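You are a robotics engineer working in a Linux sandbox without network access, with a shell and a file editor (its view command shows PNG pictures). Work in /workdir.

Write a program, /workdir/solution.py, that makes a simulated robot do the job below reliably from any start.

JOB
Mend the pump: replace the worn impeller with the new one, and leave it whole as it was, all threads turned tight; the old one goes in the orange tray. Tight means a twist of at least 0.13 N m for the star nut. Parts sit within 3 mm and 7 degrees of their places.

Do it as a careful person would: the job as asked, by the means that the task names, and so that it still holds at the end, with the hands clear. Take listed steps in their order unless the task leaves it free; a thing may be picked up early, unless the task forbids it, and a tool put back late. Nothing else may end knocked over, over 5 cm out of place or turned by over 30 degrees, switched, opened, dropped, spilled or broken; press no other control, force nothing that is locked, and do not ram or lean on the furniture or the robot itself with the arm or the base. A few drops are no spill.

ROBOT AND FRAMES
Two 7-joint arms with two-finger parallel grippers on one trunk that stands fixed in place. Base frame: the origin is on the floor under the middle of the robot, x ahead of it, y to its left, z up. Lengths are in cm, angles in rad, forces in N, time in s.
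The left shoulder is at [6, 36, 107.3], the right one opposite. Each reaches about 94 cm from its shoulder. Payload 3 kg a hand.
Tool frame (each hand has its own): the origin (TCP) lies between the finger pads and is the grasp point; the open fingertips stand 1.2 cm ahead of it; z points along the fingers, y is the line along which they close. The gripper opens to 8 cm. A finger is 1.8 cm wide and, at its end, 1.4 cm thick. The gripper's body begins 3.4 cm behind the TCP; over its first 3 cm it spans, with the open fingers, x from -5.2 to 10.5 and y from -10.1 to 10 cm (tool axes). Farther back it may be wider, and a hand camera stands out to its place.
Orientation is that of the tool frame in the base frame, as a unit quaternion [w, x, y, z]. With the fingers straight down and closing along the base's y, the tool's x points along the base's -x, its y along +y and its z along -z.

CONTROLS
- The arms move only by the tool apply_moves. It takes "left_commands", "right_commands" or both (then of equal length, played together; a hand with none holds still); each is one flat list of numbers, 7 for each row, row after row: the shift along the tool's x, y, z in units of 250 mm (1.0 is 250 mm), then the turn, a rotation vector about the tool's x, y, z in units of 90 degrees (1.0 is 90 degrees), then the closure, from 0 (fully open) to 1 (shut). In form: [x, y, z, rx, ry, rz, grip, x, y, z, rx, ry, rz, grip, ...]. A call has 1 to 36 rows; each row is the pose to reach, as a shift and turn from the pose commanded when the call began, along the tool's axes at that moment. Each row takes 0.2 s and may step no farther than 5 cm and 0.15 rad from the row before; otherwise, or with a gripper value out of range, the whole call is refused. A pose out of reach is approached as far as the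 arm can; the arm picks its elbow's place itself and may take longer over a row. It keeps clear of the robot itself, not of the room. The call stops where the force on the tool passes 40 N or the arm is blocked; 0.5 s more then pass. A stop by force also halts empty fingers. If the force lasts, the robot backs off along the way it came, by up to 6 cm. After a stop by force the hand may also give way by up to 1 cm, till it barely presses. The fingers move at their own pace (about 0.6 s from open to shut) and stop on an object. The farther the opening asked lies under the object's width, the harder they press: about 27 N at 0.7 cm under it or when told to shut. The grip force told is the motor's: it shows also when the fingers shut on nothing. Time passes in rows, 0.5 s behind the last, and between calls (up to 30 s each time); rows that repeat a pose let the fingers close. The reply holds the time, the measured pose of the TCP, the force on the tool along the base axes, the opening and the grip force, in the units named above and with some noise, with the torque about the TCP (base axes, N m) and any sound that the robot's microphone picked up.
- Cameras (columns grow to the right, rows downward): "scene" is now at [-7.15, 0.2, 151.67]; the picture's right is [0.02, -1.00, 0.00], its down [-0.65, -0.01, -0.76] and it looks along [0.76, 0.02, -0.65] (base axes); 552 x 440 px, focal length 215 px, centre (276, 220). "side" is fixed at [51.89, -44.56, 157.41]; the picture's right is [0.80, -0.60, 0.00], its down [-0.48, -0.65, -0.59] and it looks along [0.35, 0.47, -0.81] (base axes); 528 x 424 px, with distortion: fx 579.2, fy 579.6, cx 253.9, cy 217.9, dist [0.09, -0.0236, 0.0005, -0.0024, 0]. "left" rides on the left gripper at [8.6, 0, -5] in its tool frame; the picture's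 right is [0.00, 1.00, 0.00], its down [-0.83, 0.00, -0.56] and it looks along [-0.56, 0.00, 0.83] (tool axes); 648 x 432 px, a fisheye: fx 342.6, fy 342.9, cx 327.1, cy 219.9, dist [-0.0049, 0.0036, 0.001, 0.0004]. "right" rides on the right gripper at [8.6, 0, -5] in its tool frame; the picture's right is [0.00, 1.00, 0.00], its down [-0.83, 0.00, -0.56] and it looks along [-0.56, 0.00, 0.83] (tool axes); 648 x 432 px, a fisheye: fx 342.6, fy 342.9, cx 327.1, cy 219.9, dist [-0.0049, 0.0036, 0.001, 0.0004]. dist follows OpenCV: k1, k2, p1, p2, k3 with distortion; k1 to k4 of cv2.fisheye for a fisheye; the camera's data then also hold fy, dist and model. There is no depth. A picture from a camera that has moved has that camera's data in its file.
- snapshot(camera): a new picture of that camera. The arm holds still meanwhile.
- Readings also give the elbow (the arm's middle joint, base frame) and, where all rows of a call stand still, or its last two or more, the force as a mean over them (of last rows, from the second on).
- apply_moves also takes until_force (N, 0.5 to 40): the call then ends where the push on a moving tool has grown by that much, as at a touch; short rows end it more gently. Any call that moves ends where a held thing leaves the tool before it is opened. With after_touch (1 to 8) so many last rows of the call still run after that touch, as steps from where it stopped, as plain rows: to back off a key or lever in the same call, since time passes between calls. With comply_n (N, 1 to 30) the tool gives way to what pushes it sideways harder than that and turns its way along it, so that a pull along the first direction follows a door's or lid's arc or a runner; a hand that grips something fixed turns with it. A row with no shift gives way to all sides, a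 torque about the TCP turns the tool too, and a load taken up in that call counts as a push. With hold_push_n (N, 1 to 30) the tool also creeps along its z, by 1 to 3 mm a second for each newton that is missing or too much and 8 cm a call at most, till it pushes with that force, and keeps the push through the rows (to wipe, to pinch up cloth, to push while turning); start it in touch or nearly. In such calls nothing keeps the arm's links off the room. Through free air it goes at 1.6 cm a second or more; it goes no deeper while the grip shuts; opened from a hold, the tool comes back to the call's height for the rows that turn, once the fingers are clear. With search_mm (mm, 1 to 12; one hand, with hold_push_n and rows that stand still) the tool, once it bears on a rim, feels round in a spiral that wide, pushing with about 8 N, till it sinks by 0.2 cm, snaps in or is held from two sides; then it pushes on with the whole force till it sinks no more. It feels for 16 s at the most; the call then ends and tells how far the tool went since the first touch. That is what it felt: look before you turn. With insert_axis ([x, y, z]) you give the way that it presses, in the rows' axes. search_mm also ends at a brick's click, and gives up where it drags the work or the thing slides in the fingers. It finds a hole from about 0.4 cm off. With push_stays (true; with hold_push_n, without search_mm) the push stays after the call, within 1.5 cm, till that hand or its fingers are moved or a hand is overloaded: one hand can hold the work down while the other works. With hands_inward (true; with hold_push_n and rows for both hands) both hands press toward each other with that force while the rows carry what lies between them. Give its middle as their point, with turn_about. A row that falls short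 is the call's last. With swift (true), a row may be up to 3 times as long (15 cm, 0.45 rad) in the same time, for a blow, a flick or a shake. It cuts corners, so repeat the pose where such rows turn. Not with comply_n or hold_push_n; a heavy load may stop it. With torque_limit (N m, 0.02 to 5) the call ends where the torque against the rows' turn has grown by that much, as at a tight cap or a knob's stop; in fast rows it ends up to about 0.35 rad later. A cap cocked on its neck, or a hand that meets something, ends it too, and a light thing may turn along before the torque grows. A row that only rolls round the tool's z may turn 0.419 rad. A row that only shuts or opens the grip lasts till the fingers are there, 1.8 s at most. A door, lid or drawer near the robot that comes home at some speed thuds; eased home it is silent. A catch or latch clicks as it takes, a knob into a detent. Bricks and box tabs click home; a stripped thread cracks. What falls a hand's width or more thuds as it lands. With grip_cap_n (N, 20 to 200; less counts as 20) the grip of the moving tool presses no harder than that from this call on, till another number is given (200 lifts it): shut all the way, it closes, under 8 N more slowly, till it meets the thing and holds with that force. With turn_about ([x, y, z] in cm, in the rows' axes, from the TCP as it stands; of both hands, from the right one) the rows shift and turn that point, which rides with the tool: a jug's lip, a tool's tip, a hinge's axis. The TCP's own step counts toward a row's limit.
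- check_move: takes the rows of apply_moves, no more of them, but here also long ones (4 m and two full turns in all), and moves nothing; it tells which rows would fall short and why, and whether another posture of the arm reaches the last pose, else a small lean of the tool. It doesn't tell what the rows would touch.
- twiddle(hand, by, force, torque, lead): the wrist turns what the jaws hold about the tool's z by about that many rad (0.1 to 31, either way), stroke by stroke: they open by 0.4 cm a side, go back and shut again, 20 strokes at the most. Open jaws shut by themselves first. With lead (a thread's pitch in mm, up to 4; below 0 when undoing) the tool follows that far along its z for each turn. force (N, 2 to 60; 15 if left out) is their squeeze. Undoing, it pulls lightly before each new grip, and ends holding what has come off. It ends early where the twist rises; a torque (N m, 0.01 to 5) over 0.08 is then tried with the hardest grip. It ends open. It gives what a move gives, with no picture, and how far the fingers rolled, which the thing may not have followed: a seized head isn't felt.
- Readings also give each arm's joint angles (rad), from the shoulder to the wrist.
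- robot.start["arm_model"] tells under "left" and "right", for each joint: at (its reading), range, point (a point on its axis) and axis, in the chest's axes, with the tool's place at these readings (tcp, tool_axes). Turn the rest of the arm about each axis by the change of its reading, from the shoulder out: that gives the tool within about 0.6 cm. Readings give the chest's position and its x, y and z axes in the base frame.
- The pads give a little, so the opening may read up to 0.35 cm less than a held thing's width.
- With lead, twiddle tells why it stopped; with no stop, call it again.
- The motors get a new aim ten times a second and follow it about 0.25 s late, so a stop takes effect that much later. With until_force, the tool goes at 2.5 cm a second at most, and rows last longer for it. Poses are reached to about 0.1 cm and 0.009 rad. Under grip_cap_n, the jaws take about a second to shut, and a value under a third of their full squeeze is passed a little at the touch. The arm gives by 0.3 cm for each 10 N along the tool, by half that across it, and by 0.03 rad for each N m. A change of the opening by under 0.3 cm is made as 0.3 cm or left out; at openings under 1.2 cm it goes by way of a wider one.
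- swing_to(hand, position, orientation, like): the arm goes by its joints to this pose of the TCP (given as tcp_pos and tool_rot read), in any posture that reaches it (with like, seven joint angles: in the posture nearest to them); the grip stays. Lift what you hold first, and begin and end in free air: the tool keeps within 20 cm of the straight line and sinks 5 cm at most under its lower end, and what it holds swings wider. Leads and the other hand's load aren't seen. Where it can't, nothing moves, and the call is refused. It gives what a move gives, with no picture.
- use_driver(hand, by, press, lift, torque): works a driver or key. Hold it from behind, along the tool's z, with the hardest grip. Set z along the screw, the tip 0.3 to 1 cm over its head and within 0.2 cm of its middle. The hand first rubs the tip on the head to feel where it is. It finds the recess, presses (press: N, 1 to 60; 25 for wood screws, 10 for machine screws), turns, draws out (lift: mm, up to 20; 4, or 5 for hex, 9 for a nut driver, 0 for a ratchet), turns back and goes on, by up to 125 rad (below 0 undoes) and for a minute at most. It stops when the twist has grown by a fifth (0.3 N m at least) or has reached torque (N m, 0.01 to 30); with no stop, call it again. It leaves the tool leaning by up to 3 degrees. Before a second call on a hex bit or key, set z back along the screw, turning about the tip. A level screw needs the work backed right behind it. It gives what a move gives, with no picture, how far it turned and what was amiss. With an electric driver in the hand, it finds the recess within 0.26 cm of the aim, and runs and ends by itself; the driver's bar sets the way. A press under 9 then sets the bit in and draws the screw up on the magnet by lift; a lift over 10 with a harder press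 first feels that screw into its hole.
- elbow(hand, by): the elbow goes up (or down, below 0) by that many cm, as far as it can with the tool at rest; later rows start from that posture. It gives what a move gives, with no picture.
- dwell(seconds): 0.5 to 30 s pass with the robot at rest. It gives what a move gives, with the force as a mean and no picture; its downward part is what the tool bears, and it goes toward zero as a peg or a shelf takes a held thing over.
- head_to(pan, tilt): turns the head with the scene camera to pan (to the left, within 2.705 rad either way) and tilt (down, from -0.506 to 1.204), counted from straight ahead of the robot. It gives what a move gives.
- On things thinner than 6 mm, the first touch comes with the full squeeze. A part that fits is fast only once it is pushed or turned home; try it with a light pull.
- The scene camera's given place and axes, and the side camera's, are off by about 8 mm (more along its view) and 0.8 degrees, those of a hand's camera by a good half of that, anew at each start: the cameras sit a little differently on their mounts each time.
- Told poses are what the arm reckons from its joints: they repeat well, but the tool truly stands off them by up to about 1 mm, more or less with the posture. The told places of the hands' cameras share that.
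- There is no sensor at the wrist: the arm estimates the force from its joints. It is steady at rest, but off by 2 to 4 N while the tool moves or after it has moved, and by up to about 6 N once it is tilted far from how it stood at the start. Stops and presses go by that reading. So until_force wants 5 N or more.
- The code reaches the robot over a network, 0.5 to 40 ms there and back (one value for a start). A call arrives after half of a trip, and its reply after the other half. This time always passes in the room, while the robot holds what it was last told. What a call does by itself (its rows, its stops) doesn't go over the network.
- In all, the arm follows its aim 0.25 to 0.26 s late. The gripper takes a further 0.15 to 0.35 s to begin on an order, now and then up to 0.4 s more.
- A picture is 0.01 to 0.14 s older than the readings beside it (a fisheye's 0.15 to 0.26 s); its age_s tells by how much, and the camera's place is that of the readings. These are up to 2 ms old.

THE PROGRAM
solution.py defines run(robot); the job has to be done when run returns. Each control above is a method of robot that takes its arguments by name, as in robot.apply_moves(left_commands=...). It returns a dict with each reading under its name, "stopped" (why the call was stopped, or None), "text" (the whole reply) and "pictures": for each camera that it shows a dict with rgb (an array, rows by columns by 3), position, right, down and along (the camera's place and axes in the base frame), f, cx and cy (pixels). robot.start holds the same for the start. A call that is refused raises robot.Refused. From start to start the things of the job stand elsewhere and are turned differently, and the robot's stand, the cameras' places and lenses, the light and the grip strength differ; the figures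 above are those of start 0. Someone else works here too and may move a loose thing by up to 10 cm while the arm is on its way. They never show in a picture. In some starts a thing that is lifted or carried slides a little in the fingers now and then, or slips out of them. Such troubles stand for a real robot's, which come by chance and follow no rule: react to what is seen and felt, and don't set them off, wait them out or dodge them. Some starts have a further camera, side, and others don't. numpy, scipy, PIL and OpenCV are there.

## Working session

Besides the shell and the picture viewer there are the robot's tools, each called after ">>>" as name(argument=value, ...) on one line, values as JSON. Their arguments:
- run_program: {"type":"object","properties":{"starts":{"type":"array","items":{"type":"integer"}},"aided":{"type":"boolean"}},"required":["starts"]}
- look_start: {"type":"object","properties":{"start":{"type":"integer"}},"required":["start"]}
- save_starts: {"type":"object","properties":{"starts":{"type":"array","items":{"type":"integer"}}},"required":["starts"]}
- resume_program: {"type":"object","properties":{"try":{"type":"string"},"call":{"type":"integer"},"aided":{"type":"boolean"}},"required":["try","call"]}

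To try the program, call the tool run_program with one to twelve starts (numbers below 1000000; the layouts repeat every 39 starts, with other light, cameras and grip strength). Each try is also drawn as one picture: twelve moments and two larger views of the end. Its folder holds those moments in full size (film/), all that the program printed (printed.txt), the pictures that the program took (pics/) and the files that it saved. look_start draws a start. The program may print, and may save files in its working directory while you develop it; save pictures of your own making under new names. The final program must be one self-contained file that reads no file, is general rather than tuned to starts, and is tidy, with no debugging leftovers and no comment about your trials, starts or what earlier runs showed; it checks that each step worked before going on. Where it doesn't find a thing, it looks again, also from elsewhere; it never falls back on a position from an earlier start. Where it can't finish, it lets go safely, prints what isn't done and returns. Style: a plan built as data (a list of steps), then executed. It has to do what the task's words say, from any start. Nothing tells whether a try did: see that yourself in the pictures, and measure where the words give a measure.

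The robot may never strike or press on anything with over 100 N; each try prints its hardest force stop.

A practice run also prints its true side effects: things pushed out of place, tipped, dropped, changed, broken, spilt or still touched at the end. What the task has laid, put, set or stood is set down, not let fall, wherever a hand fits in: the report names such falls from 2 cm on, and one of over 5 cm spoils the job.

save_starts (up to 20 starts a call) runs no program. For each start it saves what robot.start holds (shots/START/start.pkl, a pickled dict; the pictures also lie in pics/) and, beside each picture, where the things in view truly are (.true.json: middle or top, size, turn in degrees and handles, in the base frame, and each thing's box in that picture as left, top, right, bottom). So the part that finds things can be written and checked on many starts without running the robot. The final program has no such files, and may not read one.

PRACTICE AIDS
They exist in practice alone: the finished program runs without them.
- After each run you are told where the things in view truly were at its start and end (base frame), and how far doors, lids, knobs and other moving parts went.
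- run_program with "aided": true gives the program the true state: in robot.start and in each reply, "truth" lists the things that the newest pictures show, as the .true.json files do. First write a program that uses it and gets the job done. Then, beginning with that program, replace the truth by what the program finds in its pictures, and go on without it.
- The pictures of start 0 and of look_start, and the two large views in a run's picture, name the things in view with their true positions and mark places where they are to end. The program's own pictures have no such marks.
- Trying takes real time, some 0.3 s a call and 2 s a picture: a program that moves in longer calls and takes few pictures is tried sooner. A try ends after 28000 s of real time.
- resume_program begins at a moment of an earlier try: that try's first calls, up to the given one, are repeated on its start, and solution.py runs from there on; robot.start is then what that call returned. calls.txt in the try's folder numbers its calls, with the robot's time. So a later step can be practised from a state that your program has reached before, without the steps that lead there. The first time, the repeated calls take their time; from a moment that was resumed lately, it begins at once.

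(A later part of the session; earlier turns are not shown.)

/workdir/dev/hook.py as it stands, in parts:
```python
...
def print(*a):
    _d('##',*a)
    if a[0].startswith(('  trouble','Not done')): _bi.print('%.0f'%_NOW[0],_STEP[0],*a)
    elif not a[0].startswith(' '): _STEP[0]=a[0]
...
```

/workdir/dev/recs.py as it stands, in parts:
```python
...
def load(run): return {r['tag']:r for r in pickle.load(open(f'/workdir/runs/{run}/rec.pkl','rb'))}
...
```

View /workdir/runs/016_start1/film.png

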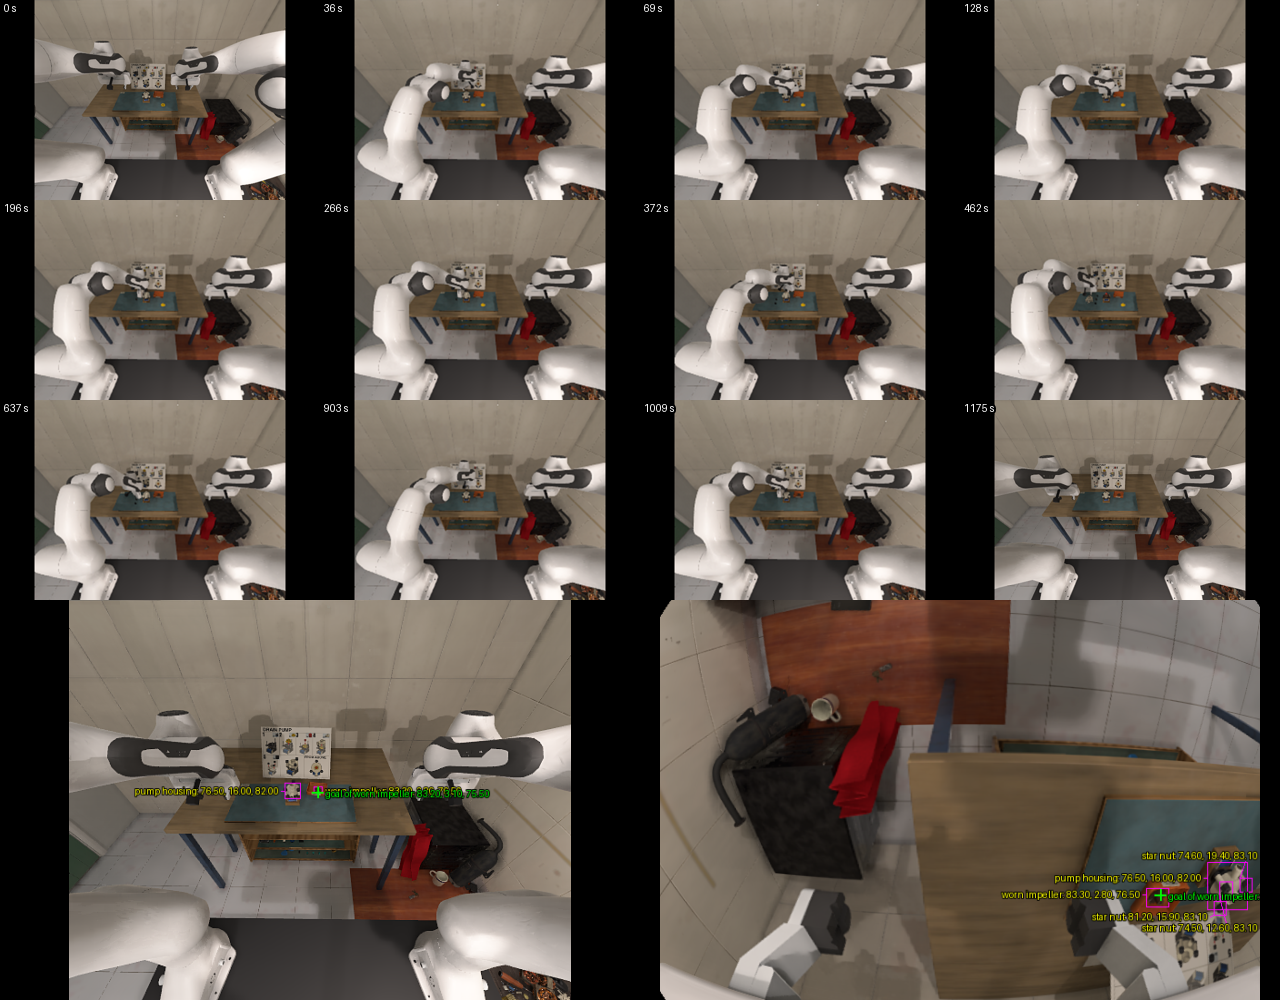

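```bash
cd /workdir && sed -n 200,420p runs/016_start1/debug.txt | cut -c1-150 | sed 's/ lean 0//; s/stopped in row \([0-9]*\) (left hand): the force.*/STOP\1/' | grep -v ' pic '
```

```text
  451.3     fit measure_load [0.009, 0.006, -0.002, 0.001, -0.001, -0.001] [0.83]
  453.3   163 l n3 [75.16, 34.48, 82.19] yaw -0 gap 2.95 F [-0.8, 1.6, -0.5]  
  454.8   164 l n5 [75.11, 34.47, 79.84] yaw 0 gap 2.95 F [-1.8, 0.2, -0.7] {'until_force': 6} 
  456.9   165 l n11 [75.15, 34.49, 79.3] yaw -0 lean 1 gap 2.95 F [-2.2, -0.6, 0.6] {'until_force': 6} STOP8
  458.1   166 l n1 [75.15, 34.49, 79.3] yaw -0 lean 1 gap 3.85 F [-2.0, -0.8, 0.1]  
  459.4   167 l n4 [75.12, 34.51, 83.27] yaw -0 lean 1 gap 3.85 F [-2.3, -0.1, -1.8]  
  459.4     things oran(83,3) hous(75,35) new (68,-2) star(75,27) star(69,27) star(81,27)
  459.4     fit locate [0.001, 0.019, 0.0, -0.0] [0.87]
  459.4 ## pull off the keeper
  461.8   169 l n3 [75.11, 34.51, 84.1] yaw -0 lean 1 gap 3.85 F [-2.4, -0.5, -1.0]  
  464.1   170 l n9 [76.89, 16.04, 87.29] yaw -10 gap 2.24 F [-3.3, 1.0, 0.2]  
  464.9   171 l n1 [76.89, 16.04, 87.3] yaw -10 gap 2.24 F [-3.3, 1.0, 0.3]  
  464.9     things oran(84,3) hous(75,35) new (68,-2) star(75,27) star(69,27) star(81,27)
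  464.9     fit refit_pump [0.017, 0.011, -0.0, 0.003] [0.77]
  464.9     fit in_its_slot [-0.004, 0.002, -0.02, -0.0] [0.97]
  467.3   173 l n3 [76.98, 16.01, 87.18] yaw -10 gap 2.24 F [-2.8, 1.0, 1.1]  
  469.6   174 l n9 [76.99, 15.98, 83.13] yaw -10 gap 2.24 F [-1.8, 0.6, 0.1] {'until_force': 8} 
  470.8   175 l n3 [76.97, 15.99, 83.14] yaw -10 gap 2.24 F [-1.6, 0.2, -0.7]  
  471.9   176 l n1 [76.97, 15.98, 83.13] yaw -10 gap 1.28 F [-1.3, 0.0, -0.5]  
  473.4   177 l n5 [76.95, 16.03, 84.57] yaw -10 gap 1.28 F [-1.2, 1.4, -2.7] {'until_force': 14}  heard: pop
  474.6   178 l n3 [76.95, 16.04, 84.54] yaw -10 gap 1.28 F [-1.2, 1.4, -2.7]  
  478.3   179 l n14 [64.61, 20.99, 79.55] yaw -10 gap 1.28 F [-2.4, 0.6, 0.5]  
  478.3     fit measure_load [-0.017, 0.011, -0.0, -0.0, -0.001, 0.0] [0.82]
  480.1   181 l n3 [64.61, 20.99, 79.55] yaw -10 lean 1 gap 1.28 F [-2.9, 0.7, 0.3]  
  481.8   182 l n6 [64.72, 21.07, 77.04] yaw -10 gap 1.28 F [-1.1, 1.6, 1.9] {'until_force': 6} 
  483.5   183 l n10 [64.68, 21.03, 76.53] yaw -10 gap 1.28 F [-2.6, 1.7, 2.0] {'until_force': 6} STOP6
  484.6   184 l n1 [64.68, 21.03, 76.52] yaw -10 gap 2.18 F [-2.7, 1.7, 1.7]  
  485.9   185 l n4 [64.68, 21.05, 80.5] yaw -10 gap 2.18 F [-1.8, -0.7, 0.0]  
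  485.9     things oran(84,3) hous(75,35) new (68,-2) keep(65,21) star(69,27) star(75,27) star(81,27)
  485.9     fit locate [-0.03, 0.022, -0.0, 0.0] [1.0]
  485.9 ## put the worn impeller in the tray
  488.8   187 l n3 [64.66, 21.03, 83.13] yaw -10 gap 2.18 F [-1.7, -2.2, 0.0]  
  492.0   188 l n13 [76.99, 16.0, 86.56] yaw -60 lean 22 gap 2.49 F [-0.5, 2.4, -0.1]  
  492.7   189 l n1 [76.99, 16.0, 86.58] yaw -60 lean 22 gap 2.49 F [-0.5, 2.3, -0.1]  
  492.7     fit refit_pump [-0.011, -0.039, -0.0, -0.002] [0.81]
  492.7     fit in_its_slot [-0.014, -0.001, -0.015, 0.0] [0.76]
  495.6   191 l n3 [76.99, 15.98, 86.49] yaw -60 lean 22 gap 2.49 F [-0.2, 2.5, 0.2]  
  497.8   192 l n8 [76.91, 15.97, 82.51] yaw -60 lean 22 gap 2.49 F [-1.2, 0.7, 1.5] {'until_force': 8} 
  498.9   193 l n3 [76.89, 15.98, 82.5] yaw -60 lean 22 gap 2.49 F [-1.0, 0.7, 1.2]  
  500.1   194 l n1 [76.93, 16.0, 82.52] yaw -60 lean 22 gap 1.54 F [-0.8, 0.9, 0.7]  
  503.0   195 l n12 [76.93, 16.0, 85.89] yaw -60 lean 22 gap 1.54 F [0.8, 0.4, -0.3] {'until_force': 14} 
  504.2   196 l n3 [76.94, 16.0, 85.92] yaw -60 lean 22 gap 1.54 F [0.8, 0.4, -0.2]  
  507.6   197 l n13 [83.86, 2.67, 81.29] yaw -30 lean 22 gap 1.54 F [0.1, -0.5, 0.5]  
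  507.6     fit measure_load [0.011, -0.016, 0.002, -0.0, 0.002, 0.005] [0.73]
  507.6     fit locate [-0.455, -0.251, -0.0, -0.016] [0.48]
  509.9   199 l n3 [83.27, 2.77, 81.34] yaw -30 lean 22 gap 1.54 F [0.3, 0.2, 0.3]  
  511.5   200 l n5 [83.23, 2.8, 78.79] yaw -30 lean 22 gap 1.54 F [-0.2, 0.5, 1.4] {'until_force': 6} 
  513.5   201 l n10 [83.38, 2.76, 78.28] yaw -30 lean 22 gap 1.54 F [-1.6, 0.1, 2.2] {'until_force': 6} STOP8
  514.7   202 l n1 [83.29, 2.79, 78.3] yaw -30 lean 22 gap 2.53 F [-1.5, -0.2, 1.6]  
  516.0   203 l n4 [83.28, 2.82, 82.24] yaw -30 lean 22 gap 2.53 F [-1.1, 0.4, 0.5]  
  516.0     things oran(83,3) hous(75,35) new (68,-2) worn(83,3) keep(65,21) star(69,27) star(75,27) star(81,27)
  516.0     fit locate [-0.146, 0.045, -0.0, 0.0] [0.83]
  516.0 ## put on the new impeller
  519.2   205 l n9 [67.92, -1.94, 81.74] yaw -30 gap 2.53 F [-1.1, 1.5, 2.0]  
  519.2     things oran(83,3) hous(75,35) new (68,-2) worn(85,3) keep(65,21) star(69,27) star(75,27) star(81,27)
  519.2     fit locate [-0.379, 0.087, -0.0, -0.0] [0.79]
  521.3   207 l n3 [67.56, -1.92, 81.75] yaw -30 gap 2.53 F [-2.2, 0.6, 2.0]  
  523.7   208 l n9 [67.53, -1.96, 77.68] yaw -30 gap 2.53 F [-1.0, -1.0, 1.8] {'until_force': 8} 
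  524.8   209 l n3 [67.52, -1.85, 77.68] yaw -30 gap 2.53 F [-0.9, -0.9, 1.4]  
  525.9   210 l n1 [67.52, -1.86, 77.68] yaw -30 gap 1.56 F [-1.3, -1.1, 0.8]  
  527.1   211 l n3 [67.52, -1.84, 79.11] yaw -30 gap 1.56 F [-2.0, -0.4, -0.2]  
  529.2   212 l n19 [67.59, -1.56, 87.03] yaw -30 gap 0.0 F [-3.5, -1.1, 0.5]  stopped in row 6 (left hand): the held thing left the tool; the 
  529.2 ##   trouble: the new impeller has slipped out of the fingers
  531.9   213 l n11 [72.39, 16.07, 105.96] yaw -0 gap 7.96 F [-1.6, 0.6, 1.3]  
  532.7   214 l n1 [72.39, 16.07, 105.96] yaw -0 gap 7.96 F [-1.6, 0.5, 1.4]  
  532.7     things oran(83,3) hous(75,35) new (68,-2) worn(83,3) keep(65,21) star(69,27) star(75,27) star(81,27)
  536.7   216 l n12 [67.69, -1.81, 81.73] yaw -30 gap 2.46 F [0.9, 0.4, 2.6]  
  537.4   217 l n1 [67.7, -1.8, 81.74] yaw -30 gap 2.46 F [0.8, 0.4, 2.6]  
  537.4     things oran(83,3) hous(75,35) new (68,-2) worn(85,3) keep(65,21) star(69,27) star(75,27) star(81,27)
  537.4     fit locate [0.02, 0.003, 0.0, -0.0] [0.81]
  539.7   219 l n3 [67.57, -1.79, 81.64] yaw -30 gap 2.46 F [0.5, 0.5, 2.3]  
  542.0   220 l n8 [67.49, -1.85, 77.72] yaw -30 gap 2.46 F [-2.4, 1.7, -1.4] {'until_force': 8} 
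  543.1   221 l n3 [67.57, -1.81, 77.67] yaw -30 gap 2.46 F [-1.9, 0.4, -0.3]  
  544.3   222 l n1 [67.57, -1.82, 77.66] yaw -30 gap 1.54 F [-1.4, 0.9, -0.7]  
  545.4   223 l n3 [67.59, -1.76, 79.19] yaw -30 gap 1.54 F [0.1, -1.5, -2.7]  
  550.0   224 l n18 [76.93, 15.96, 85.74] yaw -0 gap 1.54 F [-4.1, 1.6, 0.6]  
  550.0     fit measure_load [-0.061, 0.037, -0.007, -0.0, 0.001, 0.0] [0.94]
  550.0     things oran(83,3) hous(75,35) worn(83,3) keep(65,21) star(69,27) star(75,27) star(81,27)
  550.0     fit refit_pump [-0.004, 0.014, -0.0, -0.004] [0.77]
  552.0   226 l n3 [76.92, 15.96, 85.85] yaw 0 gap 1.54 F [-3.9, 1.1, -0.6]  
  556.7   227 l n20 [76.94, 15.93, 82.26] yaw -0 gap 1.54 F [-3.4, -0.2, 1.0] {'until_force': 6} STOP20
  557.9   228 l n1 [76.94, 15.93, 82.26] yaw -0 gap 2.55 F [-3.3, -0.3, 0.9]  
  559.2   229 l n4 [76.92, 15.93, 86.26] yaw -0 gap 2.55 F [-2.5, -0.7, -1.9]  
  559.2     fit refit_pump [-0.019, 0.001, -0.0, 0.001] [0.78]
  559.2     fit in_its_slot [0.002, -0.01, 0.01, -0.0] [0.84]
  559.2 ## press on the keeper
  562.9   231 l n7 [64.6, 21.04, 80.61] yaw -10 gap 2.24 F [-1.4, 0.4, 0.0]  
  563.6   232 l n1 [64.59, 21.05, 80.59] yaw -10 gap 2.24 F [-1.5, 0.3, 0.0]  
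  563.6     fit locate [-0.008, 0.012, -0.0, 0.0] [0.99]
  565.6   234 l n3 [64.67, 21.03, 80.6] yaw -10 gap 2.24 F [-1.5, 0.5, 0.1]  
  567.9   235 l n9 [64.6, 21.1, 76.61] yaw -10 gap 2.24 F [-0.9, 0.2, 1.4] {'until_force': 8} 
  569.1   236 l n3 [64.66, 21.09, 76.56] yaw -10 gap 2.24 F [-0.9, 0.9, 0.9]  
  570.2   237 l n1 [64.66, 21.09, 76.56] yaw -10 gap 1.28 F [-1.4, 0.7, 0.9]  
  571.4   238 l n3 [64.66, 21.08, 78.05] yaw -10 gap 1.28 F [-2.7, 0.3, 0.3]  
  572.8   239 l n15 [64.59, 21.1, 82.64] yaw -10 gap 0.0 F [-2.6, -1.1, -1.6]  stopped in row 3 (left hand): the held thing left the tool; the 
  572.8 ##   trouble: the keeper has slipped out of the fingers
  575.5   240 l n11 [72.4, 16.08, 106.01] yaw 0 gap 7.94 F [-1.6, -0.7, 0.7]  
  576.3   241 l n1 [72.39, 16.08, 106.02] yaw 0 gap 7.94 F [-1.7, -0.7, 0.7]  
  580.1   243 l n11 [64.86, 21.16, 80.52] yaw -10 gap 2.18 F [-3.2, -0.7, 0.3]  
  580.8   244 l n1 [64.85, 21.17, 80.53] yaw -10 gap 2.18 F [-3.3, -0.8, 0.2]  
  580.8     fit locate [-0.031, 0.009, -0.0, 0.0] [0.99]
  582.8   246 l n3 [64.7, 21.09, 80.65] yaw -10 gap 2.18 F [-2.3, -0.7, -0.3]  
  585.1   247 l n9 [64.72, 21.07, 76.56] yaw -10 gap 2.18 F [-1.4, 2.9, -0.5] {'until_force': 8} 
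  586.3   248 l n3 [64.72, 21.1, 76.58] yaw -10 gap 2.18 F [-1.1, 0.9, -0.5]  
  587.4   249 l n1 [64.71, 21.1, 76.58] yaw -10 gap 1.28 F [-1.2, 0.9, -0.4]  
  588.5   250 l n3 [64.7, 21.08, 78.05] yaw -10 gap 1.28 F [-1.4, 0.7, -0.5]  
  592.5   251 l n15 [76.91, 16.0, 84.73] yaw -10 gap 1.28 F [-1.2, 0.7, -0.1]  
  592.5     fit measure_load [-0.07, 0.011, -0.005, -0.0, -0.0, -0.0] [0.85]
  592.5     things oran(84,2) hous(75,35) worn(83,3) star(69,27) star(75,27) star(81,27)
  592.5     fit refit_pump [-0.011, -0.007, -0.0, 0.0] [0.79]
  595.6   253 l n3 [76.82, 16.02, 84.75] yaw -10 gap 1.28 F [-1.5, 0.3, -0.6]  
  598.3   254 l n10 [76.88, 15.96, 83.25] yaw -10 gap 1.28 F [-1.8, -0.1, 0.7] {'until_force': 6} STOP10
  599.4   255 l n1 [76.88, 15.97, 83.24] yaw -10 gap 2.18 F [-2.1, -0.6, 0.6]  
  600.8   256 l n4 [76.86, 15.96, 87.25] yaw -10 gap 2.18 F [-1.3, -0.4, -0.3]  
  600.8     things oran(84,3) hous(75,35) worn(83,3) star(69,27) star(75,27) star(81,27)
  600.8     fit refit_pump [0.033, -0.017, -0.0, -0.001] [0.76]
  600.8     fit in_its_slot [-0.002, 0.001, -0.369, 0.0] [0.99]
  600.8 ## put on the housing
  604.9   258 l n9 [75.2, 34.5, 83.32] yaw -0 gap 3.87 F [-1.5, 0.9, -0.1]  
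  605.6   259 l n1 [75.2, 34.5, 83.32] yaw -0 gap 3.87 F [-1.4, 0.9, -0.2]  
  605.6     fit locate [0.015, -0.008, -0.0, -0.0] [0.86]
  607.6   261 l n3 [75.19, 34.62, 83.22] yaw 0 gap 3.87 F [-1.0, 0.6, -0.3]  
  609.7   262 l n8 [75.16, 34.58, 79.28] yaw 0 lean 1 gap 3.87 F [-0.1, 0.3, 0.4] {'until_force': 8} 
  610.9   263 l n3 [75.18, 34.4, 79.32] yaw -0 gap 3.87 F [-0.6, -0.4, 1.0]  
  612.0   264 l n1 [75.18, 34.39, 79.3] yaw -0 gap 2.93 F [-0.6, -0.1, 0.7]  
  613.1   265 l n3 [75.15, 34.42, 80.79] yaw -0 gap 2.93 F [-2.2, -0.2, -0.1]  
  617.9   266 l n17 [76.93, 15.93, 88.45] yaw -1 gap 2.93 F [0.8, -0.5, -1.9]  
  617.9     fit measure_load [-0.023, 0.013, -0.005, 0.0, -0.002, 0.003] [0.84]
  617.9     things oran(84,3) worn(83,3) star(69,27) star(75,27) star(81,27)
  617.9     fit refit_pump [0.006, 0.008, -0.0, 0.0] [0.67]
  620.1   268 l n3 [76.93, 15.93, 88.43] yaw -0 gap 2.93 F [0.4, 0.1, -2.0]  
  624.7   269 l n20 [76.94, 15.96, 84.47] yaw -0 gap 2.93 F [-1.4, 0.4, 0.2] {'until_force': 6} 
  626.4   270 l n5 [76.97, 15.96, 83.89] yaw -0 gap 2.93 F [-1.9, -1.1, 0.0] {'until_force': 6} STOP5
  627.5   271 l n1 [76.98, 15.96, 83.89] yaw -0 gap 3.83 F [-1.8, -1.1, 0.0]  
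  628.9   272 l n4 [76.89, 15.97, 87.92] yaw -0 gap 3.83 F [0.2, 0.9, -1.4]  
  628.9     fit refit_pump [0.016, 0.003, 0.0, 0.001] [0.77]
  628.9     fit in_its_slot [0.004, -0.0, -0.002, 0.0] [0.83]
  628.9 ## screw on star nut 1
  633.9   274 l n10 [75.09, 27.24, 80.5] yaw -40 gap 2.93 F [-0.8, 0.1, 0.2]  
  634.6   275 l n1 [75.09, 27.23, 80.52] yaw -40 gap 2.93 F [-0.8, 0.0, 0.2]  
  634.6     fit locate [0.072, -0.066, 0.0, 0.0] [0.58]
  636.7   277 l n4 [75.09, 27.04, 80.63] yaw -50 gap 2.93 F [-0.2, 0.2, 0.6]  
  639.1   278 l n9 [75.21, 27.1, 76.58] yaw -50 gap 2.93 F [-2.3, 0.9, 0.6] {'until_force': 8} 
  640.2   279 l n3 [75.12, 27.08, 76.56] yaw -50 gap 2.93 F [-2.2, 1.2, 0.0]  
  641.4   280 l n1 [75.12, 27.08, 76.55] yaw -50 gap 2.0 F [-2.0, 1.0, 0.0]  
  642.5   281 l n3 [75.06, 27.11, 78.01] yaw -50 gap 2.0 F [-1.7, 0.4, 0.3]  
  647.1   282 l n19 [74.56, 12.52, 85.77] yaw 30 gap 1.98 F [-4.4, 1.6, 0.0]  
  647.1     fit measure_load [-0.022, 0.018, 0.0, 0.0, 0.0, 0.0] [0.72]
  647.1     things oran(84,3) worn(83,3) star(69,27) star(81,27)
  647.1     fit refit_pump [-0.004, 0.007, 0.0, 0.0] [0.75]
  649.4   284 l n3 [74.65, 12.55, 85.68] yaw 30 gap 1.98 F [-4.9, 1.1, 1.0]  
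  652.4   285 l n9 [74.55, 12.48, 84.34] yaw 30 gap 1.98 F [-0.6, 1.3, 0.3] {'until_force': 6} STOP9
  653.8   286 l n1 [74.55, 12.49, 84.34] yaw 30 gap 2.88 F [-1.2, 1.5, -0.3]  
  655.2   287 l n4 [74.49, 12.48, 88.31] yaw 30 gap 2.88 F [-1.0, -0.8, -1.0]  
  655.2     fit refit_pump [-0.015, -0.034, -0.0, -0.002] [0.75]
  655.2     fit in_its_slot [0.0, 0.004, -0.073, 0.0] [0.74]
  660.5   289 l n18 [74.58, 12.54, 88.05] yaw -72 gap 2.88 F [-0.1, 1.1, -0.5]  
  660.5     fit refit_pump [0.02, -0.002, 0.0, 0.003] [0.82]
  660.5     fit in_its_slot [-0.021, -0.007, -0.058, -0.0] [0.69]
  663.1   291 l n3 [74.58, 12.52, 88.05] yaw -72 gap 2.88 F [-0.1, 0.1, -0.8]  
  664.3   292 l n1 [74.58, 12.52, 88.05] yaw -72 gap 2.49 F [-0.1, 0.2, -0.8]  
  665.5   293 l n3 [74.56, 12.52, 86.53] yaw -72 gap 2.49 F [-1.1, -0.9, -1.3]  
  667.4   294 l n7 [74.48, 12.5, 83.99] yaw -72 gap 2.49 F [-1.5, -0.9, 1.5] {'until_force': 8} 
  668.6   295 l n3 [74.66, 12.47, 84.14] yaw -72 gap 2.49 F [-1.5, -0.7, 1.1]  
  678.2   296 l n30 [74.59, 12.46, 84.05] yaw -72 gap 2.49 F [-1.8, 0.3, -0.9] {'swift': True, 'torque_limit': 0.3} 
  679.4   297 l n3 [74.6, 12.5, 84.07] yaw -72 gap 2.49 F [-1.7, 0.7, -0.8]  
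  689.5   298 l n30 [74.64, 12.42, 84.14] yaw -72 gap 2.49 F [-3.6, 1.1, 0.7] {'swift': True, 'torque_limit': 0.3} 
  690.6   299 l n3 [74.53, 12.55, 84.0] yaw -72 gap 2.49 F [-3.3, 0.3, 0.5]  
  699.1   300 l n30 [74.54, 12.52, 84.05] yaw -72 gap 2.49 F [-3.8, -1.8, 0.3] {'swift': True, 'torque_limit': 0.3} 
  700.3   301 l n3 [74.54, 12.55, 84.02] yaw -72 gap 2.49 F [-3.8, -1.7, 0.5]  
  710.4   302 l n30 [74.58, 12.62, 83.98] yaw -72 gap 2.49 F [-1.9, 1.1, -0.5] {'swift': True, 'torque_limit': 0.3} 
  711.6   303 l n3 [74.59, 12.42, 83.95] yaw -73 gap 2.49 F [-2.3, 1.3, -0.5]  
  720.7   304 l n30 [74.54, 12.38, 84.05] yaw -72 gap 2.46 F [-2.0, 1.3, -0.4] {'swift': True, 'torque_limit': 0.3} 
  721.9   305 l n3 [74.57, 12.5, 83.94] yaw -72 gap 2.46 F [-2.4, 1.0, -0.6]  
  732.0   306 l n30 [74.6, 12.49, 84.0] yaw -72 gap 2.44 F [-0.8, -0.9, -0.9] {'swift': True, 'torque_limit': 0.3} 
  733.2   307 l n3 [74.56, 12.51, 84.03] yaw -72 gap 2.44 F [-1.1, -0.7, -0.4]  
  743.9   308 l n30 [74.56, 12.57, 84.1] yaw -72 gap 2.46 F [-1.0, 1.5, -0.9] {'swift': True, 'torque_limit': 0.3} 
  745.0   309 l n3 [74.53, 12.41, 83.94] yaw -73 gap 2.46 F [-1.4, 1.5, 0.0]  
  749.9   310 l n30 [74.55, 12.55, 84.04] yaw -167 gap 2.44 F [-0.4, -1.4, 0.6] {'swift': True, 'torque_limit': 0.3} stopped in row 16 (left ha
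  750.6   311 l n1 [74.54, 12.53, 84.06] yaw -167 gap 2.44 F [-0.5, -1.4, 0.3]  
  752.0   312 l n4 [74.49, 12.52, 88.04] yaw -167 gap 2.44 F [-2.0, -0.6, 0.4]  
  752.0     things oran(83,3) worn(83,3) star(69,27) star(81,27)
  752.0     fit refit_pump [-0.045, -0.023, -0.0, -0.015] [0.82]
  752.0     fit in_its_slot [-0.004, 0.025, 0.009, 0.0] [0.61]
  752.0 ## screw on star nut 2
  758.3   314 l n18 [81.22, 27.03, 80.58] yaw -70 gap 2.95 F [-2.5, -0.9, 0.6]  
  759.0   315 l n1 [81.22, 27.03, 80.59] yaw -70 gap 2.95 F [-2.5, -0.9, 0.6]  
  759.0     fit locate [-0.007, -0.014, 0.0, -0.0] [0.65]
  760.7   317 l n3 [81.22, 27.03, 80.59] yaw -70 gap 2.95 F [-2.5, -0.9, 0.7]  
  763.0   318 l n9 [81.13, 26.92, 76.6] yaw -70 gap 2.95 F [-1.0, -1.0, 1.7] {'until_force': 8} 
  764.2   319 l n3 [81.15, 27.04, 76.6] yaw -70 gap 2.95 F [-0.8, -1.5, 1.1]  
  765.3   320 l n1 [81.14, 27.04, 76.58] yaw -70 gap 1.94 F [-1.0, -1.7, 1.3]  
  766.5   321 l n3 [81.14, 27.04, 78.01] yaw -70 gap 1.94 F [-1.3, 0.6, 0.3]  
  769.9   322 l n13 [74.55, 19.5, 85.86] yaw -30 lean 1 gap 1.94 F [-2.9, 0.6, -0.4]  
```

```bash
cd /workdir && awk '$1>885' runs/016_start1/debug.txt | cut -c1-190 | sed 's/ lean 0//; s/stopped in row \([0-9]*\) (left hand): the force.*/STOP\1/' | grep -v ' pic ' | awk '($1<935 || $1>1040)' | head -150
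```

```text
  899.4   364 l n2 [81.42, 15.76, 84.27] yaw -9 gap 1.98 F [-4.4, 10.9, 6.0] {'hold_push_n': 6.0, 'search_mm': 4} 
  901.4   365 l n1 [81.36, 15.83, 84.26] yaw -9 gap 2.88 F [-1.6, -0.2, -0.6]  
  902.8   366 l n4 [81.32, 15.07, 87.87] yaw -9 gap 2.88 F [-1.7, -0.3, 0.5]  
  902.8 ##   trouble: the left hand fell short
  905.1   367 l n9 [72.44, 16.09, 106.06] yaw 0 gap 7.96 F [-2.4, 0.8, -0.6]  
  905.9   368 l n1 [72.45, 16.1, 106.03] yaw 0 gap 7.96 F [-2.4, 0.8, -0.4]  
  908.5   370 l n9 [81.12, 16.09, 88.03] yaw 36 gap 2.86 F [-2.7, 0.8, 1.3]  
  909.3   371 l n1 [81.13, 16.09, 88.05] yaw 36 gap 2.86 F [-2.7, 0.8, 1.1]  
  909.3     fit refit_pump [0.017, -0.055, -0.0, -0.008] [0.75]
  909.3     fit in_its_slot [0.005, -0.0, 0.419, -0.0] [0.6]
  911.7   373 l n3 [81.22, 15.88, 88.03] yaw 36 gap 2.86 F [-2.3, 1.3, 0.3]  
  912.9   374 l n1 [81.22, 15.89, 88.03] yaw 36 gap 2.46 F [-2.3, 1.3, 0.4]  
  914.1   375 l n3 [81.12, 16.0, 86.51] yaw 36 gap 2.46 F [-1.2, -0.2, 0.4]  
  916.0   376 l n7 [81.17, 15.98, 84.03] yaw 36 gap 2.46 F [-2.0, 1.1, -1.1] {'until_force': 8} 
  917.2   377 l n3 [81.19, 15.92, 84.11] yaw 36 gap 2.46 F [-1.3, 1.5, -0.2]  
  925.7   378 l n30 [81.2, 15.91, 84.16] yaw 36 gap 2.4 F [-2.5, 0.7, 1.1] {'swift': True, 'torque_limit': 0.3} 
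  926.9   379 l n3 [81.13, 15.95, 83.99] yaw 36 gap 2.4 F [-3.6, 0.2, 0.9]  
 1041.3   439 l n5 [74.58, 19.46, 84.08] yaw -36 gap 2.44 F [-1.4, -0.8, 0.1]  
 1042.5   440 l n1 [74.57, 19.45, 84.08] yaw -36 gap 1.98 F [-2.1, -1.2, 0.4]  
 1044.6   441 l n8 [74.6, 19.47, 84.09] yaw -55 gap 1.96 F [-2.1, 0.1, 2.5]  
 1046.8   443 l n1 [74.6, 19.48, 84.09] yaw -56 gap 2.44 F [-1.2, -0.2, 1.2]  
 1047.8 ##   it holds a twist of 0.24 N m
 1047.8 ## tighten star nut 3
 1049.1   445 l n3 [74.59, 19.48, 86.1] yaw -56 gap 2.44 F [-2.9, -0.5, 0.5]  
 1052.9   446 l n16 [81.13, 15.98, 88.0] yaw 36 gap 2.95 F [-2.8, 1.9, 0.3]  
 1053.6   447 l n1 [81.13, 15.98, 88.0] yaw 36 gap 2.95 F [-2.8, 1.9, 0.3]  
 1053.6     fit refit_pump [0.02, 0.025, 0.0, 0.0] [0.77]
 1053.6     fit in_its_slot [-0.0, 0.0, 0.177, 0.0] [0.64]
 1056.9   449 l n3 [81.25, 15.89, 88.0] yaw 36 gap 2.95 F [-2.4, 2.1, 0.2]  
 1058.1   450 l n1 [81.25, 15.89, 88.01] yaw 36 gap 2.44 F [-2.4, 1.8, -0.3]  
 1059.3   451 l n3 [81.19, 15.98, 86.61] yaw 36 gap 2.44 F [-2.7, 0.1, -0.5]  
 1061.2   452 l n7 [81.18, 15.99, 84.05] yaw 36 gap 2.44 F [-2.1, 0.2, 2.0] {'until_force': 8} 
 1062.5   453 l n4 [81.23, 15.93, 83.99] yaw 26 gap 2.44 F [0.1, 1.8, -0.7]  
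 1063.5   454 l n1 [81.24, 15.92, 83.99] yaw 26 gap 1.98 F [0.8, 1.3, -0.6]  
 1065.6   455 l n8 [81.24, 15.91, 83.99] yaw 6 gap 1.98 F [-2.5, -0.3, 1.5]  
 1067.8   457 l n1 [81.24, 15.91, 83.99] yaw 6 gap 2.46 F [-2.7, -0.4, 1.0]  
 1070.8   459 l n7 [81.2, 16.0, 84.05] yaw 36 gap 2.46 F [-0.9, -0.1, 0.3]  
 1079.7   460 l n30 [81.18, 15.97, 84.06] yaw 37 gap 2.44 F [-1.7, 1.0, 2.0] {'swift': True, 'torque_limit': 0.3} 
 1081.4   461 l n6 [81.15, 15.99, 84.04] yaw 11 gap 2.44 F [-1.8, -1.2, 0.8]  
 1082.4   462 l n1 [81.16, 15.97, 84.04] yaw 11 gap 1.94 F [-0.9, -2.3, 0.7]  
 1084.5   463 l n8 [81.16, 15.97, 84.04] yaw -8 gap 1.94 F [-0.8, -2.1, 1.1]  
 1086.7   465 l n1 [81.17, 15.98, 84.04] yaw -8 gap 2.44 F [-1.9, -1.9, 1.4]  
 1089.9   467 l n8 [81.2, 15.98, 84.08] yaw 36 gap 2.44 F [-4.0, -1.3, 0.4]  
 1101.0   468 l n30 [81.17, 15.96, 84.07] yaw 36 gap 2.42 F [-0.4, -1.9, 2.6] {'swift': True, 'torque_limit': 0.3} 
 1103.2   469 l n8 [81.23, 15.99, 83.98] yaw -3 gap 2.42 F [-0.2, -1.4, 2.4]  
 1104.3   470 l n1 [81.25, 15.96, 83.99] yaw -3 gap 1.94 F [0.6, -2.1, 2.6]  
 1106.5   471 l n8 [81.25, 15.95, 83.99] yaw -23 gap 1.94 F [0.0, -2.4, 0.3]  
 1108.6   473 l n1 [81.24, 15.97, 84.0] yaw -23 gap 2.44 F [-1.2, -0.8, 0.6]  
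 1112.2   475 l n10 [81.2, 15.96, 84.03] yaw 36 gap 2.44 F [-1.2, 0.4, -1.0]  
 1121.5   476 l n30 [81.19, 15.89, 84.05] yaw 36 gap 2.44 F [-2.8, 0.0, 0.1] {'swift': True, 'torque_limit': 0.3} 
 1122.9   477 l n4 [81.2, 16.03, 84.06] yaw 26 gap 2.44 F [-1.8, -0.3, 2.5]  
 1124.0   478 l n1 [81.24, 15.99, 84.06] yaw 26 gap 2.0 F [0.6, -1.9, 2.8]  
 1126.2   479 l n8 [81.24, 15.94, 84.06] yaw 6 gap 2.0 F [-1.7, 0.6, 0.5]  
 1128.8   481 l n1 [81.24, 15.95, 84.06] yaw 6 gap 2.4 F [-2.2, 1.4, 0.5]  
 1131.7   483 l n7 [81.19, 15.99, 84.05] yaw 36 gap 2.4 F [-1.8, -0.1, 0.5]  
 1136.3   484 l n30 [81.18, 15.95, 84.08] yaw -4 gap 1.96 F [-2.1, 1.1, -0.1] {'swift': True, 'torque_limit': 0.3} stopped in row 14 (left hand): the torque grew by the amount asked; 
 1137.4   485 l n1 [81.18, 15.95, 84.08] yaw -4 gap 2.44 F [-2.0, 0.6, 0.1]  
 1139.0   486 l n5 [81.18, 15.94, 84.05] yaw 12 gap 2.44 F [0.2, 0.3, -0.4]  
 1140.1   487 l n1 [81.18, 15.94, 84.04] yaw 12 gap 2.0 F [0.1, 0.3, -0.4]  
 1142.2   488 l n8 [81.18, 15.93, 84.04] yaw -7 gap 1.94 F [-1.0, -0.8, 0.7]  
 1144.4   490 l n1 [81.18, 15.93, 84.04] yaw -8 gap 2.42 F [-2.3, -0.3, 0.7]  
 1146.6   492 l n3 [81.18, 15.98, 84.05] yaw -3 gap 2.42 F [-1.7, 0.2, -0.5]  
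 1147.5   493 l n1 [81.2, 15.95, 84.05] yaw -3 gap 1.94 F [-0.9, -0.8, -0.1]  
 1149.6   494 l n8 [81.2, 15.93, 84.05] yaw -22 gap 1.98 F [-1.0, -1.3, 1.2]  
 1151.8   496 l n1 [81.2, 15.93, 84.04] yaw -23 gap 2.49 F [-1.1, -0.4, 1.2]  
 1152.8 ##   it holds a twist of 0.26 N m
 1152.8 ## check the work
 1154.0   498 l n3 [81.21, 16.03, 86.1] yaw -22 gap 2.49 F [-2.1, -1.0, 0.6]  
 1156.6   499 l n10 [72.38, 16.06, 106.02] yaw 0 gap 8.01 F [-2.5, -0.2, -0.5]  
 1157.3   500 l n1 [72.38, 16.06, 106.01] yaw 0 gap 8.01 F [-2.5, -0.2, -0.4]  
 1160.2   502 l n10 [78.4, 13.86, 89.06] yaw 34 gap 8.01 F [0.2, 1.4, -0.3]  
 1160.2     fit refit_pump [-0.026, -0.001, -0.0, -0.001] [0.72]
 1160.2     fit in_its_slot [0.003, 0.002, -0.007, -0.0] [0.68]
 1160.2     fit refit_pump [0.001, 0.002, -0.0, -0.0] [0.72]
 1160.2     fit in_its_slot [-0.019, -0.004, -0.468, -0.0] [0.63]
 1160.2     fit refit_pump [-0.001, -0.001, -0.0, -0.001] [0.72]
 1160.2     fit in_its_slot [-0.011, -0.001, -0.515, -0.0] [0.66]
 1160.2     fit refit_pump [-0.0, 0.0, -0.0, -0.0] [0.72]
 1160.2     fit in_its_slot [-0.006, 0.008, -0.061, -0.0] [0.7]
 1168.4   504 l n5 [78.4, 13.87, 91.15] yaw 34 gap 8.01 F [-0.6, 0.0, -0.2]  
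 1172.0   505 l n15 [44.88, 37.85, 105.17] yaw 0 gap 8.01 F [-1.4, -0.5, 0.6]  
 1173.5   506 r n5 [45.01, -37.99, 105.29] yaw -0 gap 8.01 F [-0.3, -2.4, -0.2]  
 1174.7   507 r n3 [45.01, -37.99, 105.29] yaw -0 gap 8.01 F [0.1, -2.5, -0.1]  
```

```bash
cd /workdir && awk '$1>870 && $1<904' runs/016_start1/debug.txt | cut -c1-230 | sed 's/ lean 0//' | grep -v ' pic '; awk '$1>935 && $1<1040' runs/016_start1/debug.txt | cut -c1-170 | sed 's/ lean 0//' | grep -v ' pic ' | grep -E 'stop|##|fit|n30'; sed -n 360,368p runs/016_start1/calls.txt | cut -c1-400; python3 - <<'EOF'
import pickle,numpy as np
L=pickle.load(open('/workdir/runs/016_start1/log.pkl','rb'))['log']
for i in (363,364,365,366):
    e=L[i-1]; print(i,e['name'],e['left_tcp_pos'],e['left_tool_rot'],e['left_joint angles'],e['left_torque'])
EOF
```

```text
  871.2   358 l n1 [69.12, 27.02, 76.55] yaw -10 gap 2.0 F [-1.4, 0.2, 1.2]  
  872.4   359 l n3 [69.09, 27.03, 78.06] yaw -10 gap 2.0 F [-1.1, 0.1, -0.1]  
  876.7   360 l n17 [81.11, 16.0, 85.62] yaw -10 gap 2.0 F [-2.8, -0.3, 1.2]  
  876.7     fit measure_load [-0.007, 0.008, -0.0, -0.0, 0.0, -0.0] [0.66]
  876.7     things oran(83,3) worn(83,3)
  876.7     fit refit_pump [0.038, 0.017, -0.0, -0.0] [0.75]
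  880.0   362 l n3 [81.11, 16.09, 85.73] yaw -10 gap 2.0 F [-3.0, -0.1, 0.3]  
  882.3   363 l n9 [81.15, 16.02, 84.64] yaw -10 gap 2.0 F [-1.7, 0.2, 0.5] {'until_force': 6} stopped in row 9 (left hand): the force on the tool changed by as much as was asked; the commanded pose now lies on the row's li
  899.4   364 l n2 [81.42, 15.76, 84.27] yaw -9 gap 1.98 F [-4.4, 10.9, 6.0] {'hold_push_n': 6.0, 'search_mm': 4} 
  901.4   365 l n1 [81.36, 15.83, 84.26] yaw -9 gap 2.88 F [-1.6, -0.2, -0.6]  
  902.8   366 l n4 [81.32, 15.07, 87.87] yaw -9 gap 2.88 F [-1.7, -0.3, 0.5]  
  902.8 ##   trouble: the left hand fell short
  935.9   380 l n30 [81.2, 15.96, 83.99] yaw 36 gap 2.42 F [-1.0, -1.9, 2.4] {'swift': True, 'torque_limit': 0.3} 
  946.2   382 l n30 [81.1, 15.9, 84.04] yaw 36 gap 2.42 F [-2.5, 3.4, 0.7] {'swift': True, 'torque_limit': 0.3} 
  957.1   384 l n30 [81.19, 15.97, 84.02] yaw -61 gap 2.42 F [-3.1, -0.5, 1.7] {'swift': True, 'torque_limit': 0.3} stopped in row 26 (left hand): the torque grew 
  959.2     fit refit_pump [0.02, 0.025, -0.0, 0.006] [0.74]
  959.2     fit in_its_slot [-0.002, 0.001, 0.164, 0.0] [0.56]
  959.2 ## tighten star nut 1
  963.4     fit refit_pump [-0.001, -0.023, 0.0, 0.001] [0.76]
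  963.4     fit in_its_slot [-0.029, -0.001, -0.537, 0.0] [0.64]
  977.9 ##   it holds a twist of 0.27 N m
  977.9 ## tighten star nut 2
  983.6     fit refit_pump [-0.016, -0.01, -0.0, -0.009] [0.72]
  983.6     fit in_its_slot [0.001, 0.012, -0.467, 0.0] [0.73]
 1008.9   416 l n30 [74.64, 19.47, 83.99] yaw -98 lean 1 gap 2.46 F [-1.3, 0.6, -0.5] {'swift': True, 'torque_limit': 0.3} stopped in row 26 (left hand): the torque grew 
 1038.7   437 l n30 [74.58, 19.43, 84.01] yaw -16 gap 1.96 F [-0.7, -0.9, 0.5] {'swift': True, 'torque_limit': 0.3} stopped in row 3 (left hand): the torque grew b
360 876.7 s apply_moves
361 876.7 s snapshot
362 880.0 s apply_moves
363 882.3 s apply_moves
364 899.4 s apply_moves
365 901.4 s apply_moves
366 902.8 s apply_moves
367 905.1 s apply_moves
368 905.9 s apply_moves
363 apply_moves [81.15, 16.02, 84.64] [0.001, 0.086, 0.996, -0.004] [0.229, 1.026, 0.049, 1.047, -0.04, 1.065, 0.101] [0.01, -0.23, 0.04]
364 apply_moves [81.42, 15.76, 84.27] [0.001, 0.075, 0.997, 0.004] [0.243, 1.054, 0.038, 1.007, -0.047, 1.08, 0.133] [0.51, -0.12, 0.14]
365 apply_moves [81.36, 15.83, 84.26] [0.002, 0.075, 0.997, 0.002] [0.239, 1.045, 0.038, 1.023, -0.044, 1.072, 0.131] [0.1, -0.06, 0.07]
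366 apply_moves [81.32, 15.07, 87.87] [0.002, 0.079, 0.997, -0.002] [0.243, 1.0, 0.047, 1.012, -0.04, 1.126, 0.127] [0.05, -0.26, 0.11]
```

```bash
cd /workdir && f(){ awk -v a=$2 -v b=$3 '$1>=a && $1<=b' runs/$1/debug.txt | cut -c1-150 | sed 's/ lean 0//; s/stopped in row \([0-9]*\) (left hand): the force.*/STOP\1/; s/ F \[[^]]*\]//' | grep -vE ' n[13] '; }; echo START0; f 016_start0 170 181; f 016_start0 535 570; echo START3; f 016_start3 420 431; f 016_start3 480 502; echo START25; f 016_start25 440 450; f 016_start25 495 538;  f 016_start25 590 615
```

```text
START0
  173.1   63 l n6 [75.42, 12.38, 76.99] yaw -50 lean 1 gap 1.97 {'until_force': 6} 
  174.9   64 l n10 [75.44, 12.42, 76.56] yaw -50 lean 1 gap 1.97 {'until_force': 6} STOP6
  177.2   66 l n4 [75.51, 12.43, 80.53] yaw -50 lean 1 gap 2.96  
  177.2 pic 67
  177.2     things oran(81,-19) new (78,20) star(75,12)
  177.2     fit locate [-0.048, 0.032, 0.0, -0.0] [0.61]
  177.2 ## take off star nut 2
  180.4   68 l n11 [74.49, 4.27, 87.98] yaw -96 gap 2.96  
  180.4 pic 69
  180.4     fit refit_pump [0.003, 0.023, -0.0, -0.002] [0.76]
  180.4 ##   trouble: the star nut is not where it was
  538.7   202 r n18 [73.59, 1.63, 89.02] yaw 77 gap 7.99  
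  538.7 pic 203
  543.0   204 r n18 [76.06, -1.43, 89.09] yaw -22 gap 7.99  
  543.0 pic 205
  545.5   206 r n9 [72.83, 0.01, 106.02] yaw -0 gap 7.99  
  545.5 pic 207
  545.5     fit calibrate [0.204, -0.34, 0.049, -0.004, 0.002, 0.004, -0.033, -0.023, 0.0] [0.81, 0.8, 0.73, 0.74]
  545.5     fit calibrate [0.006, -0.014, 0.002, -0.001, -0.0, 0.0, -0.01, -0.007, 0.0] [0.81, 0.8, 0.73, 0.74]
  551.4   208 r n9 [76.89, 0.95, 86.46] yaw -0 lean 11 gap 2.52  
  552.1 pic 210
  552.1     fit refit_pump [-0.056, 0.017, 0.0, -0.001] [0.73]
  552.1     fit in_its_slot [-0.018, -0.013, -0.008, 0.0] [0.74]
  557.1   212 r n9 [76.88, 0.81, 82.42] yaw -0 lean 11 gap 2.52 {'until_force': 8} 
  562.3   215 r n12 [76.87, 0.86, 85.75] yaw -0 lean 11 gap 1.6 {'until_force': 14} 
  567.5   217 r n16 [82.29, -19.05, 81.22] yaw 10 lean 11 gap 1.6  
  567.5 pic 218
  567.5     fit measure_load [-0.002, -0.045, -0.002, 0.0, 0.0, -0.001] [0.73]
  567.5     fit locate [-0.516, 0.472, -0.0, -0.043] [0.29]
  567.5 ##   trouble: the orange tray is not where it was
START3
  425.1   134 l n30 [86.28, 11.1, 84.36] yaw -48 lean 27 gap 2.41 {'swift': True} 
  429.1   136 l n8 [86.27, 10.87, 88.68] yaw -20 lean 22 gap 2.91  
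  429.8 pic 138
  429.8     things oran(86,-1) new (69,10) star(75,22) star(81,22)
  429.8     fit refit_pump [-0.001, -0.015, -0.0, 0.009] [0.79]
  429.8 ##   trouble: the star nut is not where it was
  482.1   156 l n30 [86.38, 11.15, 84.41] yaw -48 lean 27 gap 2.48 {'swift': True} 
  486.1   158 l n8 [86.39, 10.9, 88.68] yaw -20 lean 22 gap 2.88  
  486.9 pic 160
  486.9     fit refit_pump [0.012, 0.019, -0.0, 0.004] [0.78]
  486.9 ##   trouble: the star nut is not where it was
  491.0   161 l n9 [76.81, 10.64, 106.0] yaw 0 gap 7.95  
  491.7 pic 163
  494.6   164 l n10 [81.32, 9.48, 89.04] yaw 32 gap 7.95  
  494.6 pic 165
  494.6     fit in_its_slot [-0.004, 0.006, -0.092, -0.0] [0.71]
  499.5   166 l n18 [86.33, 11.0, 88.42] yaw -48 lean 27 gap 2.95  
  500.2 pic 168
  500.2     fit refit_pump [-0.018, -0.001, -0.0, -0.002] [0.85]
  500.2 ##   trouble: the star nut is not where it was
START25
  440.8   151 l n6 [72.83, 21.15, 79.81] yaw -20 lean 22 gap 1.98  
  440.8 pic 152
  440.8     fit measure_load [0.019, -0.003, -0.002, 0.0, 0.0, -0.004] [0.9]
  444.3   154 l n6 [72.87, 21.14, 77.27] yaw -20 lean 22 gap 1.98 {'until_force': 6} 
  445.9   155 l n10 [72.88, 21.13, 76.91] yaw -20 lean 22 gap 1.98 {'until_force': 6} STOP6
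  448.8   157 l n4 [72.85, 21.19, 80.93] yaw -20 lean 22 gap 2.88  
  448.8 pic 158
  448.8     things oran(88,-9) new (70,-8) star(82,23)
  448.8     fit locate [0.119, -0.05, 0.0, 0.0] [0.74]
  448.8 ##   trouble: the star nut is not where it was
  495.0   187 l n5 [81.8, 10.95, 84.71] yaw -20 lean 11 gap 1.28 {'until_force': 14} 
  500.1   189 l n15 [68.32, 16.68, 79.74] yaw -20 lean 11 gap 1.28  
  500.1 pic 190
  500.1     fit measure_load [-0.006, 0.009, -0.002, -0.0, 0.0, 0.0] [0.66]
  500.1     things oran(87,-9) hous(77,29) new (70,-8)
  504.2   191 l n14 [81.86, 21.18, 79.74] yaw -90 lean 11 gap 1.28  
  504.2 pic 192
  504.2     fit measure_load [-0.052, 0.007, -0.003, -0.0, 0.0, 0.0] [0.49]
  504.2     things oran(87,-9) hous(77,29) new (70,-8) star(73,21) star(77,21) star(82,23)
  508.7   193 l n14 [68.28, 16.76, 79.75] yaw -20 lean 11 gap 1.28  
  508.7 pic 194
  508.7     fit measure_load [0.095, -0.008, 0.004, 0.0, 0.001, -0.0] [0.73]
  508.7     things oran(87,-9) hous(77,29) new (70,-8)
  512.6   195 l n14 [81.88, 21.09, 79.71] yaw -90 lean 11 gap 1.28  
  512.6 pic 196
  512.6     fit measure_load [-0.12, 0.0, -0.005, 0.0, -0.0, 0.0] [0.62]
  512.6     things oran(87,-9) hous(77,29) new (70,-8) star(73,21) star(77,21) star(82,23)
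  512.6 ##   trouble: things keep changing
  517.5   197 l n14 [68.26, 16.77, 79.68] yaw -20 lean 11 gap 1.28  
  517.5 pic 198
  517.5     fit measure_load [0.098, -0.005, 0.004, 0.0, 0.0, -0.0] [0.55]
  517.5     things oran(87,-9) hous(77,29) new (70,-8)
  521.6   199 l n14 [81.88, 21.22, 79.68] yaw -90 lean 11 gap 1.28  
  521.6 pic 200
  521.6     fit measure_load [-0.104, 0.0, -0.005, 0.0, 0.0, -0.0] [0.48]
  521.6     things oran(87,-9) hous(77,29) new (70,-8) star(73,21) star(77,21) star(82,23)
  526.2   201 l n14 [68.26, 16.68, 79.7] yaw -20 lean 11 gap 1.28  
  526.2 pic 202
  526.2     fit measure_load [0.098, -0.002, 0.004, 0.0, 0.0, -0.0] [0.57]
  526.2     things oran(87,-9) hous(77,29) new (70,-8)
  530.1   203 l n14 [81.87, 21.16, 79.63] yaw -90 lean 11 gap 1.28  
  530.1 pic 204
  530.1     fit measure_load [-0.065, 0.0, -0.003, -0.0, 0.0, 0.0] [0.47]
  530.1     things oran(87,-9) hous(77,29) new (70,-8) star(73,21) star(77,21) star(82,23)
  530.1 ##   trouble: things keep changing
  530.1 ## put the worn impeller in the tray
  534.5   205 l n5 [81.88, 21.13, 84.09] yaw -90 lean 11 gap 1.28  
  536.8   206 l n9 [81.78, 10.97, 86.44] yaw -60 lean 11 gap 2.48  
  536.8 ##   trouble: the keeper has slipped out of the fingers
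  593.6   234 r n18 [74.58, 4.81, 88.99] yaw -18 gap 8.0  
  593.6 pic 235
  596.2   236 r n10 [70.43, 7.05, 105.99] yaw -0 gap 8.0  
  596.2 pic 237
  596.2     fit calibrate [-0.397, 0.048, -0.03, -0.001, 0.0, -0.005, 0.032, 0.088, -0.002] [0.81, 0.74, 0.68, 0.64]
  596.2     fit calibrate [-0.056, -0.013, -0.036, -0.001, 0.003, -0.002, 0.02, 0.051, -0.001] [0.82, 0.78, 0.67, 0.67]
  602.0   238 r n11 [69.93, 1.72, 81.92] yaw 30 lean 22 gap 2.48  
  602.7 pic 240
  602.7     things oran(87,-9) hous(78,30) new (70,-7) worn(70,2) keep(82,18) star(77,22) star(82,23) star(73,22)
  602.7     fit locate [0.019, 0.07, -0.0, -0.0] [0.86]
  607.4   242 r n9 [69.95, 1.63, 77.89] yaw 30 lean 22 gap 2.48 {'until_force': 8} 
  614.3   246 r n14 [86.23, -9.33, 81.35] yaw 20 lean 22 gap 1.52  
  614.3 pic 247
  614.3     fit measure_load [0.009, 0.083, -0.003, -0.0, 0.002, 0.003] [0.76]
  614.3     things oran(87,-9) hous(78,30) new (70,-7) keep(82,18) star(77,22) star(82,23) star(73,22)
  614.3     fit locate [-0.213, 0.267, 0.0, 0.03] [0.35]
  614.3 ##   trouble: the orange tray is not where it was
```

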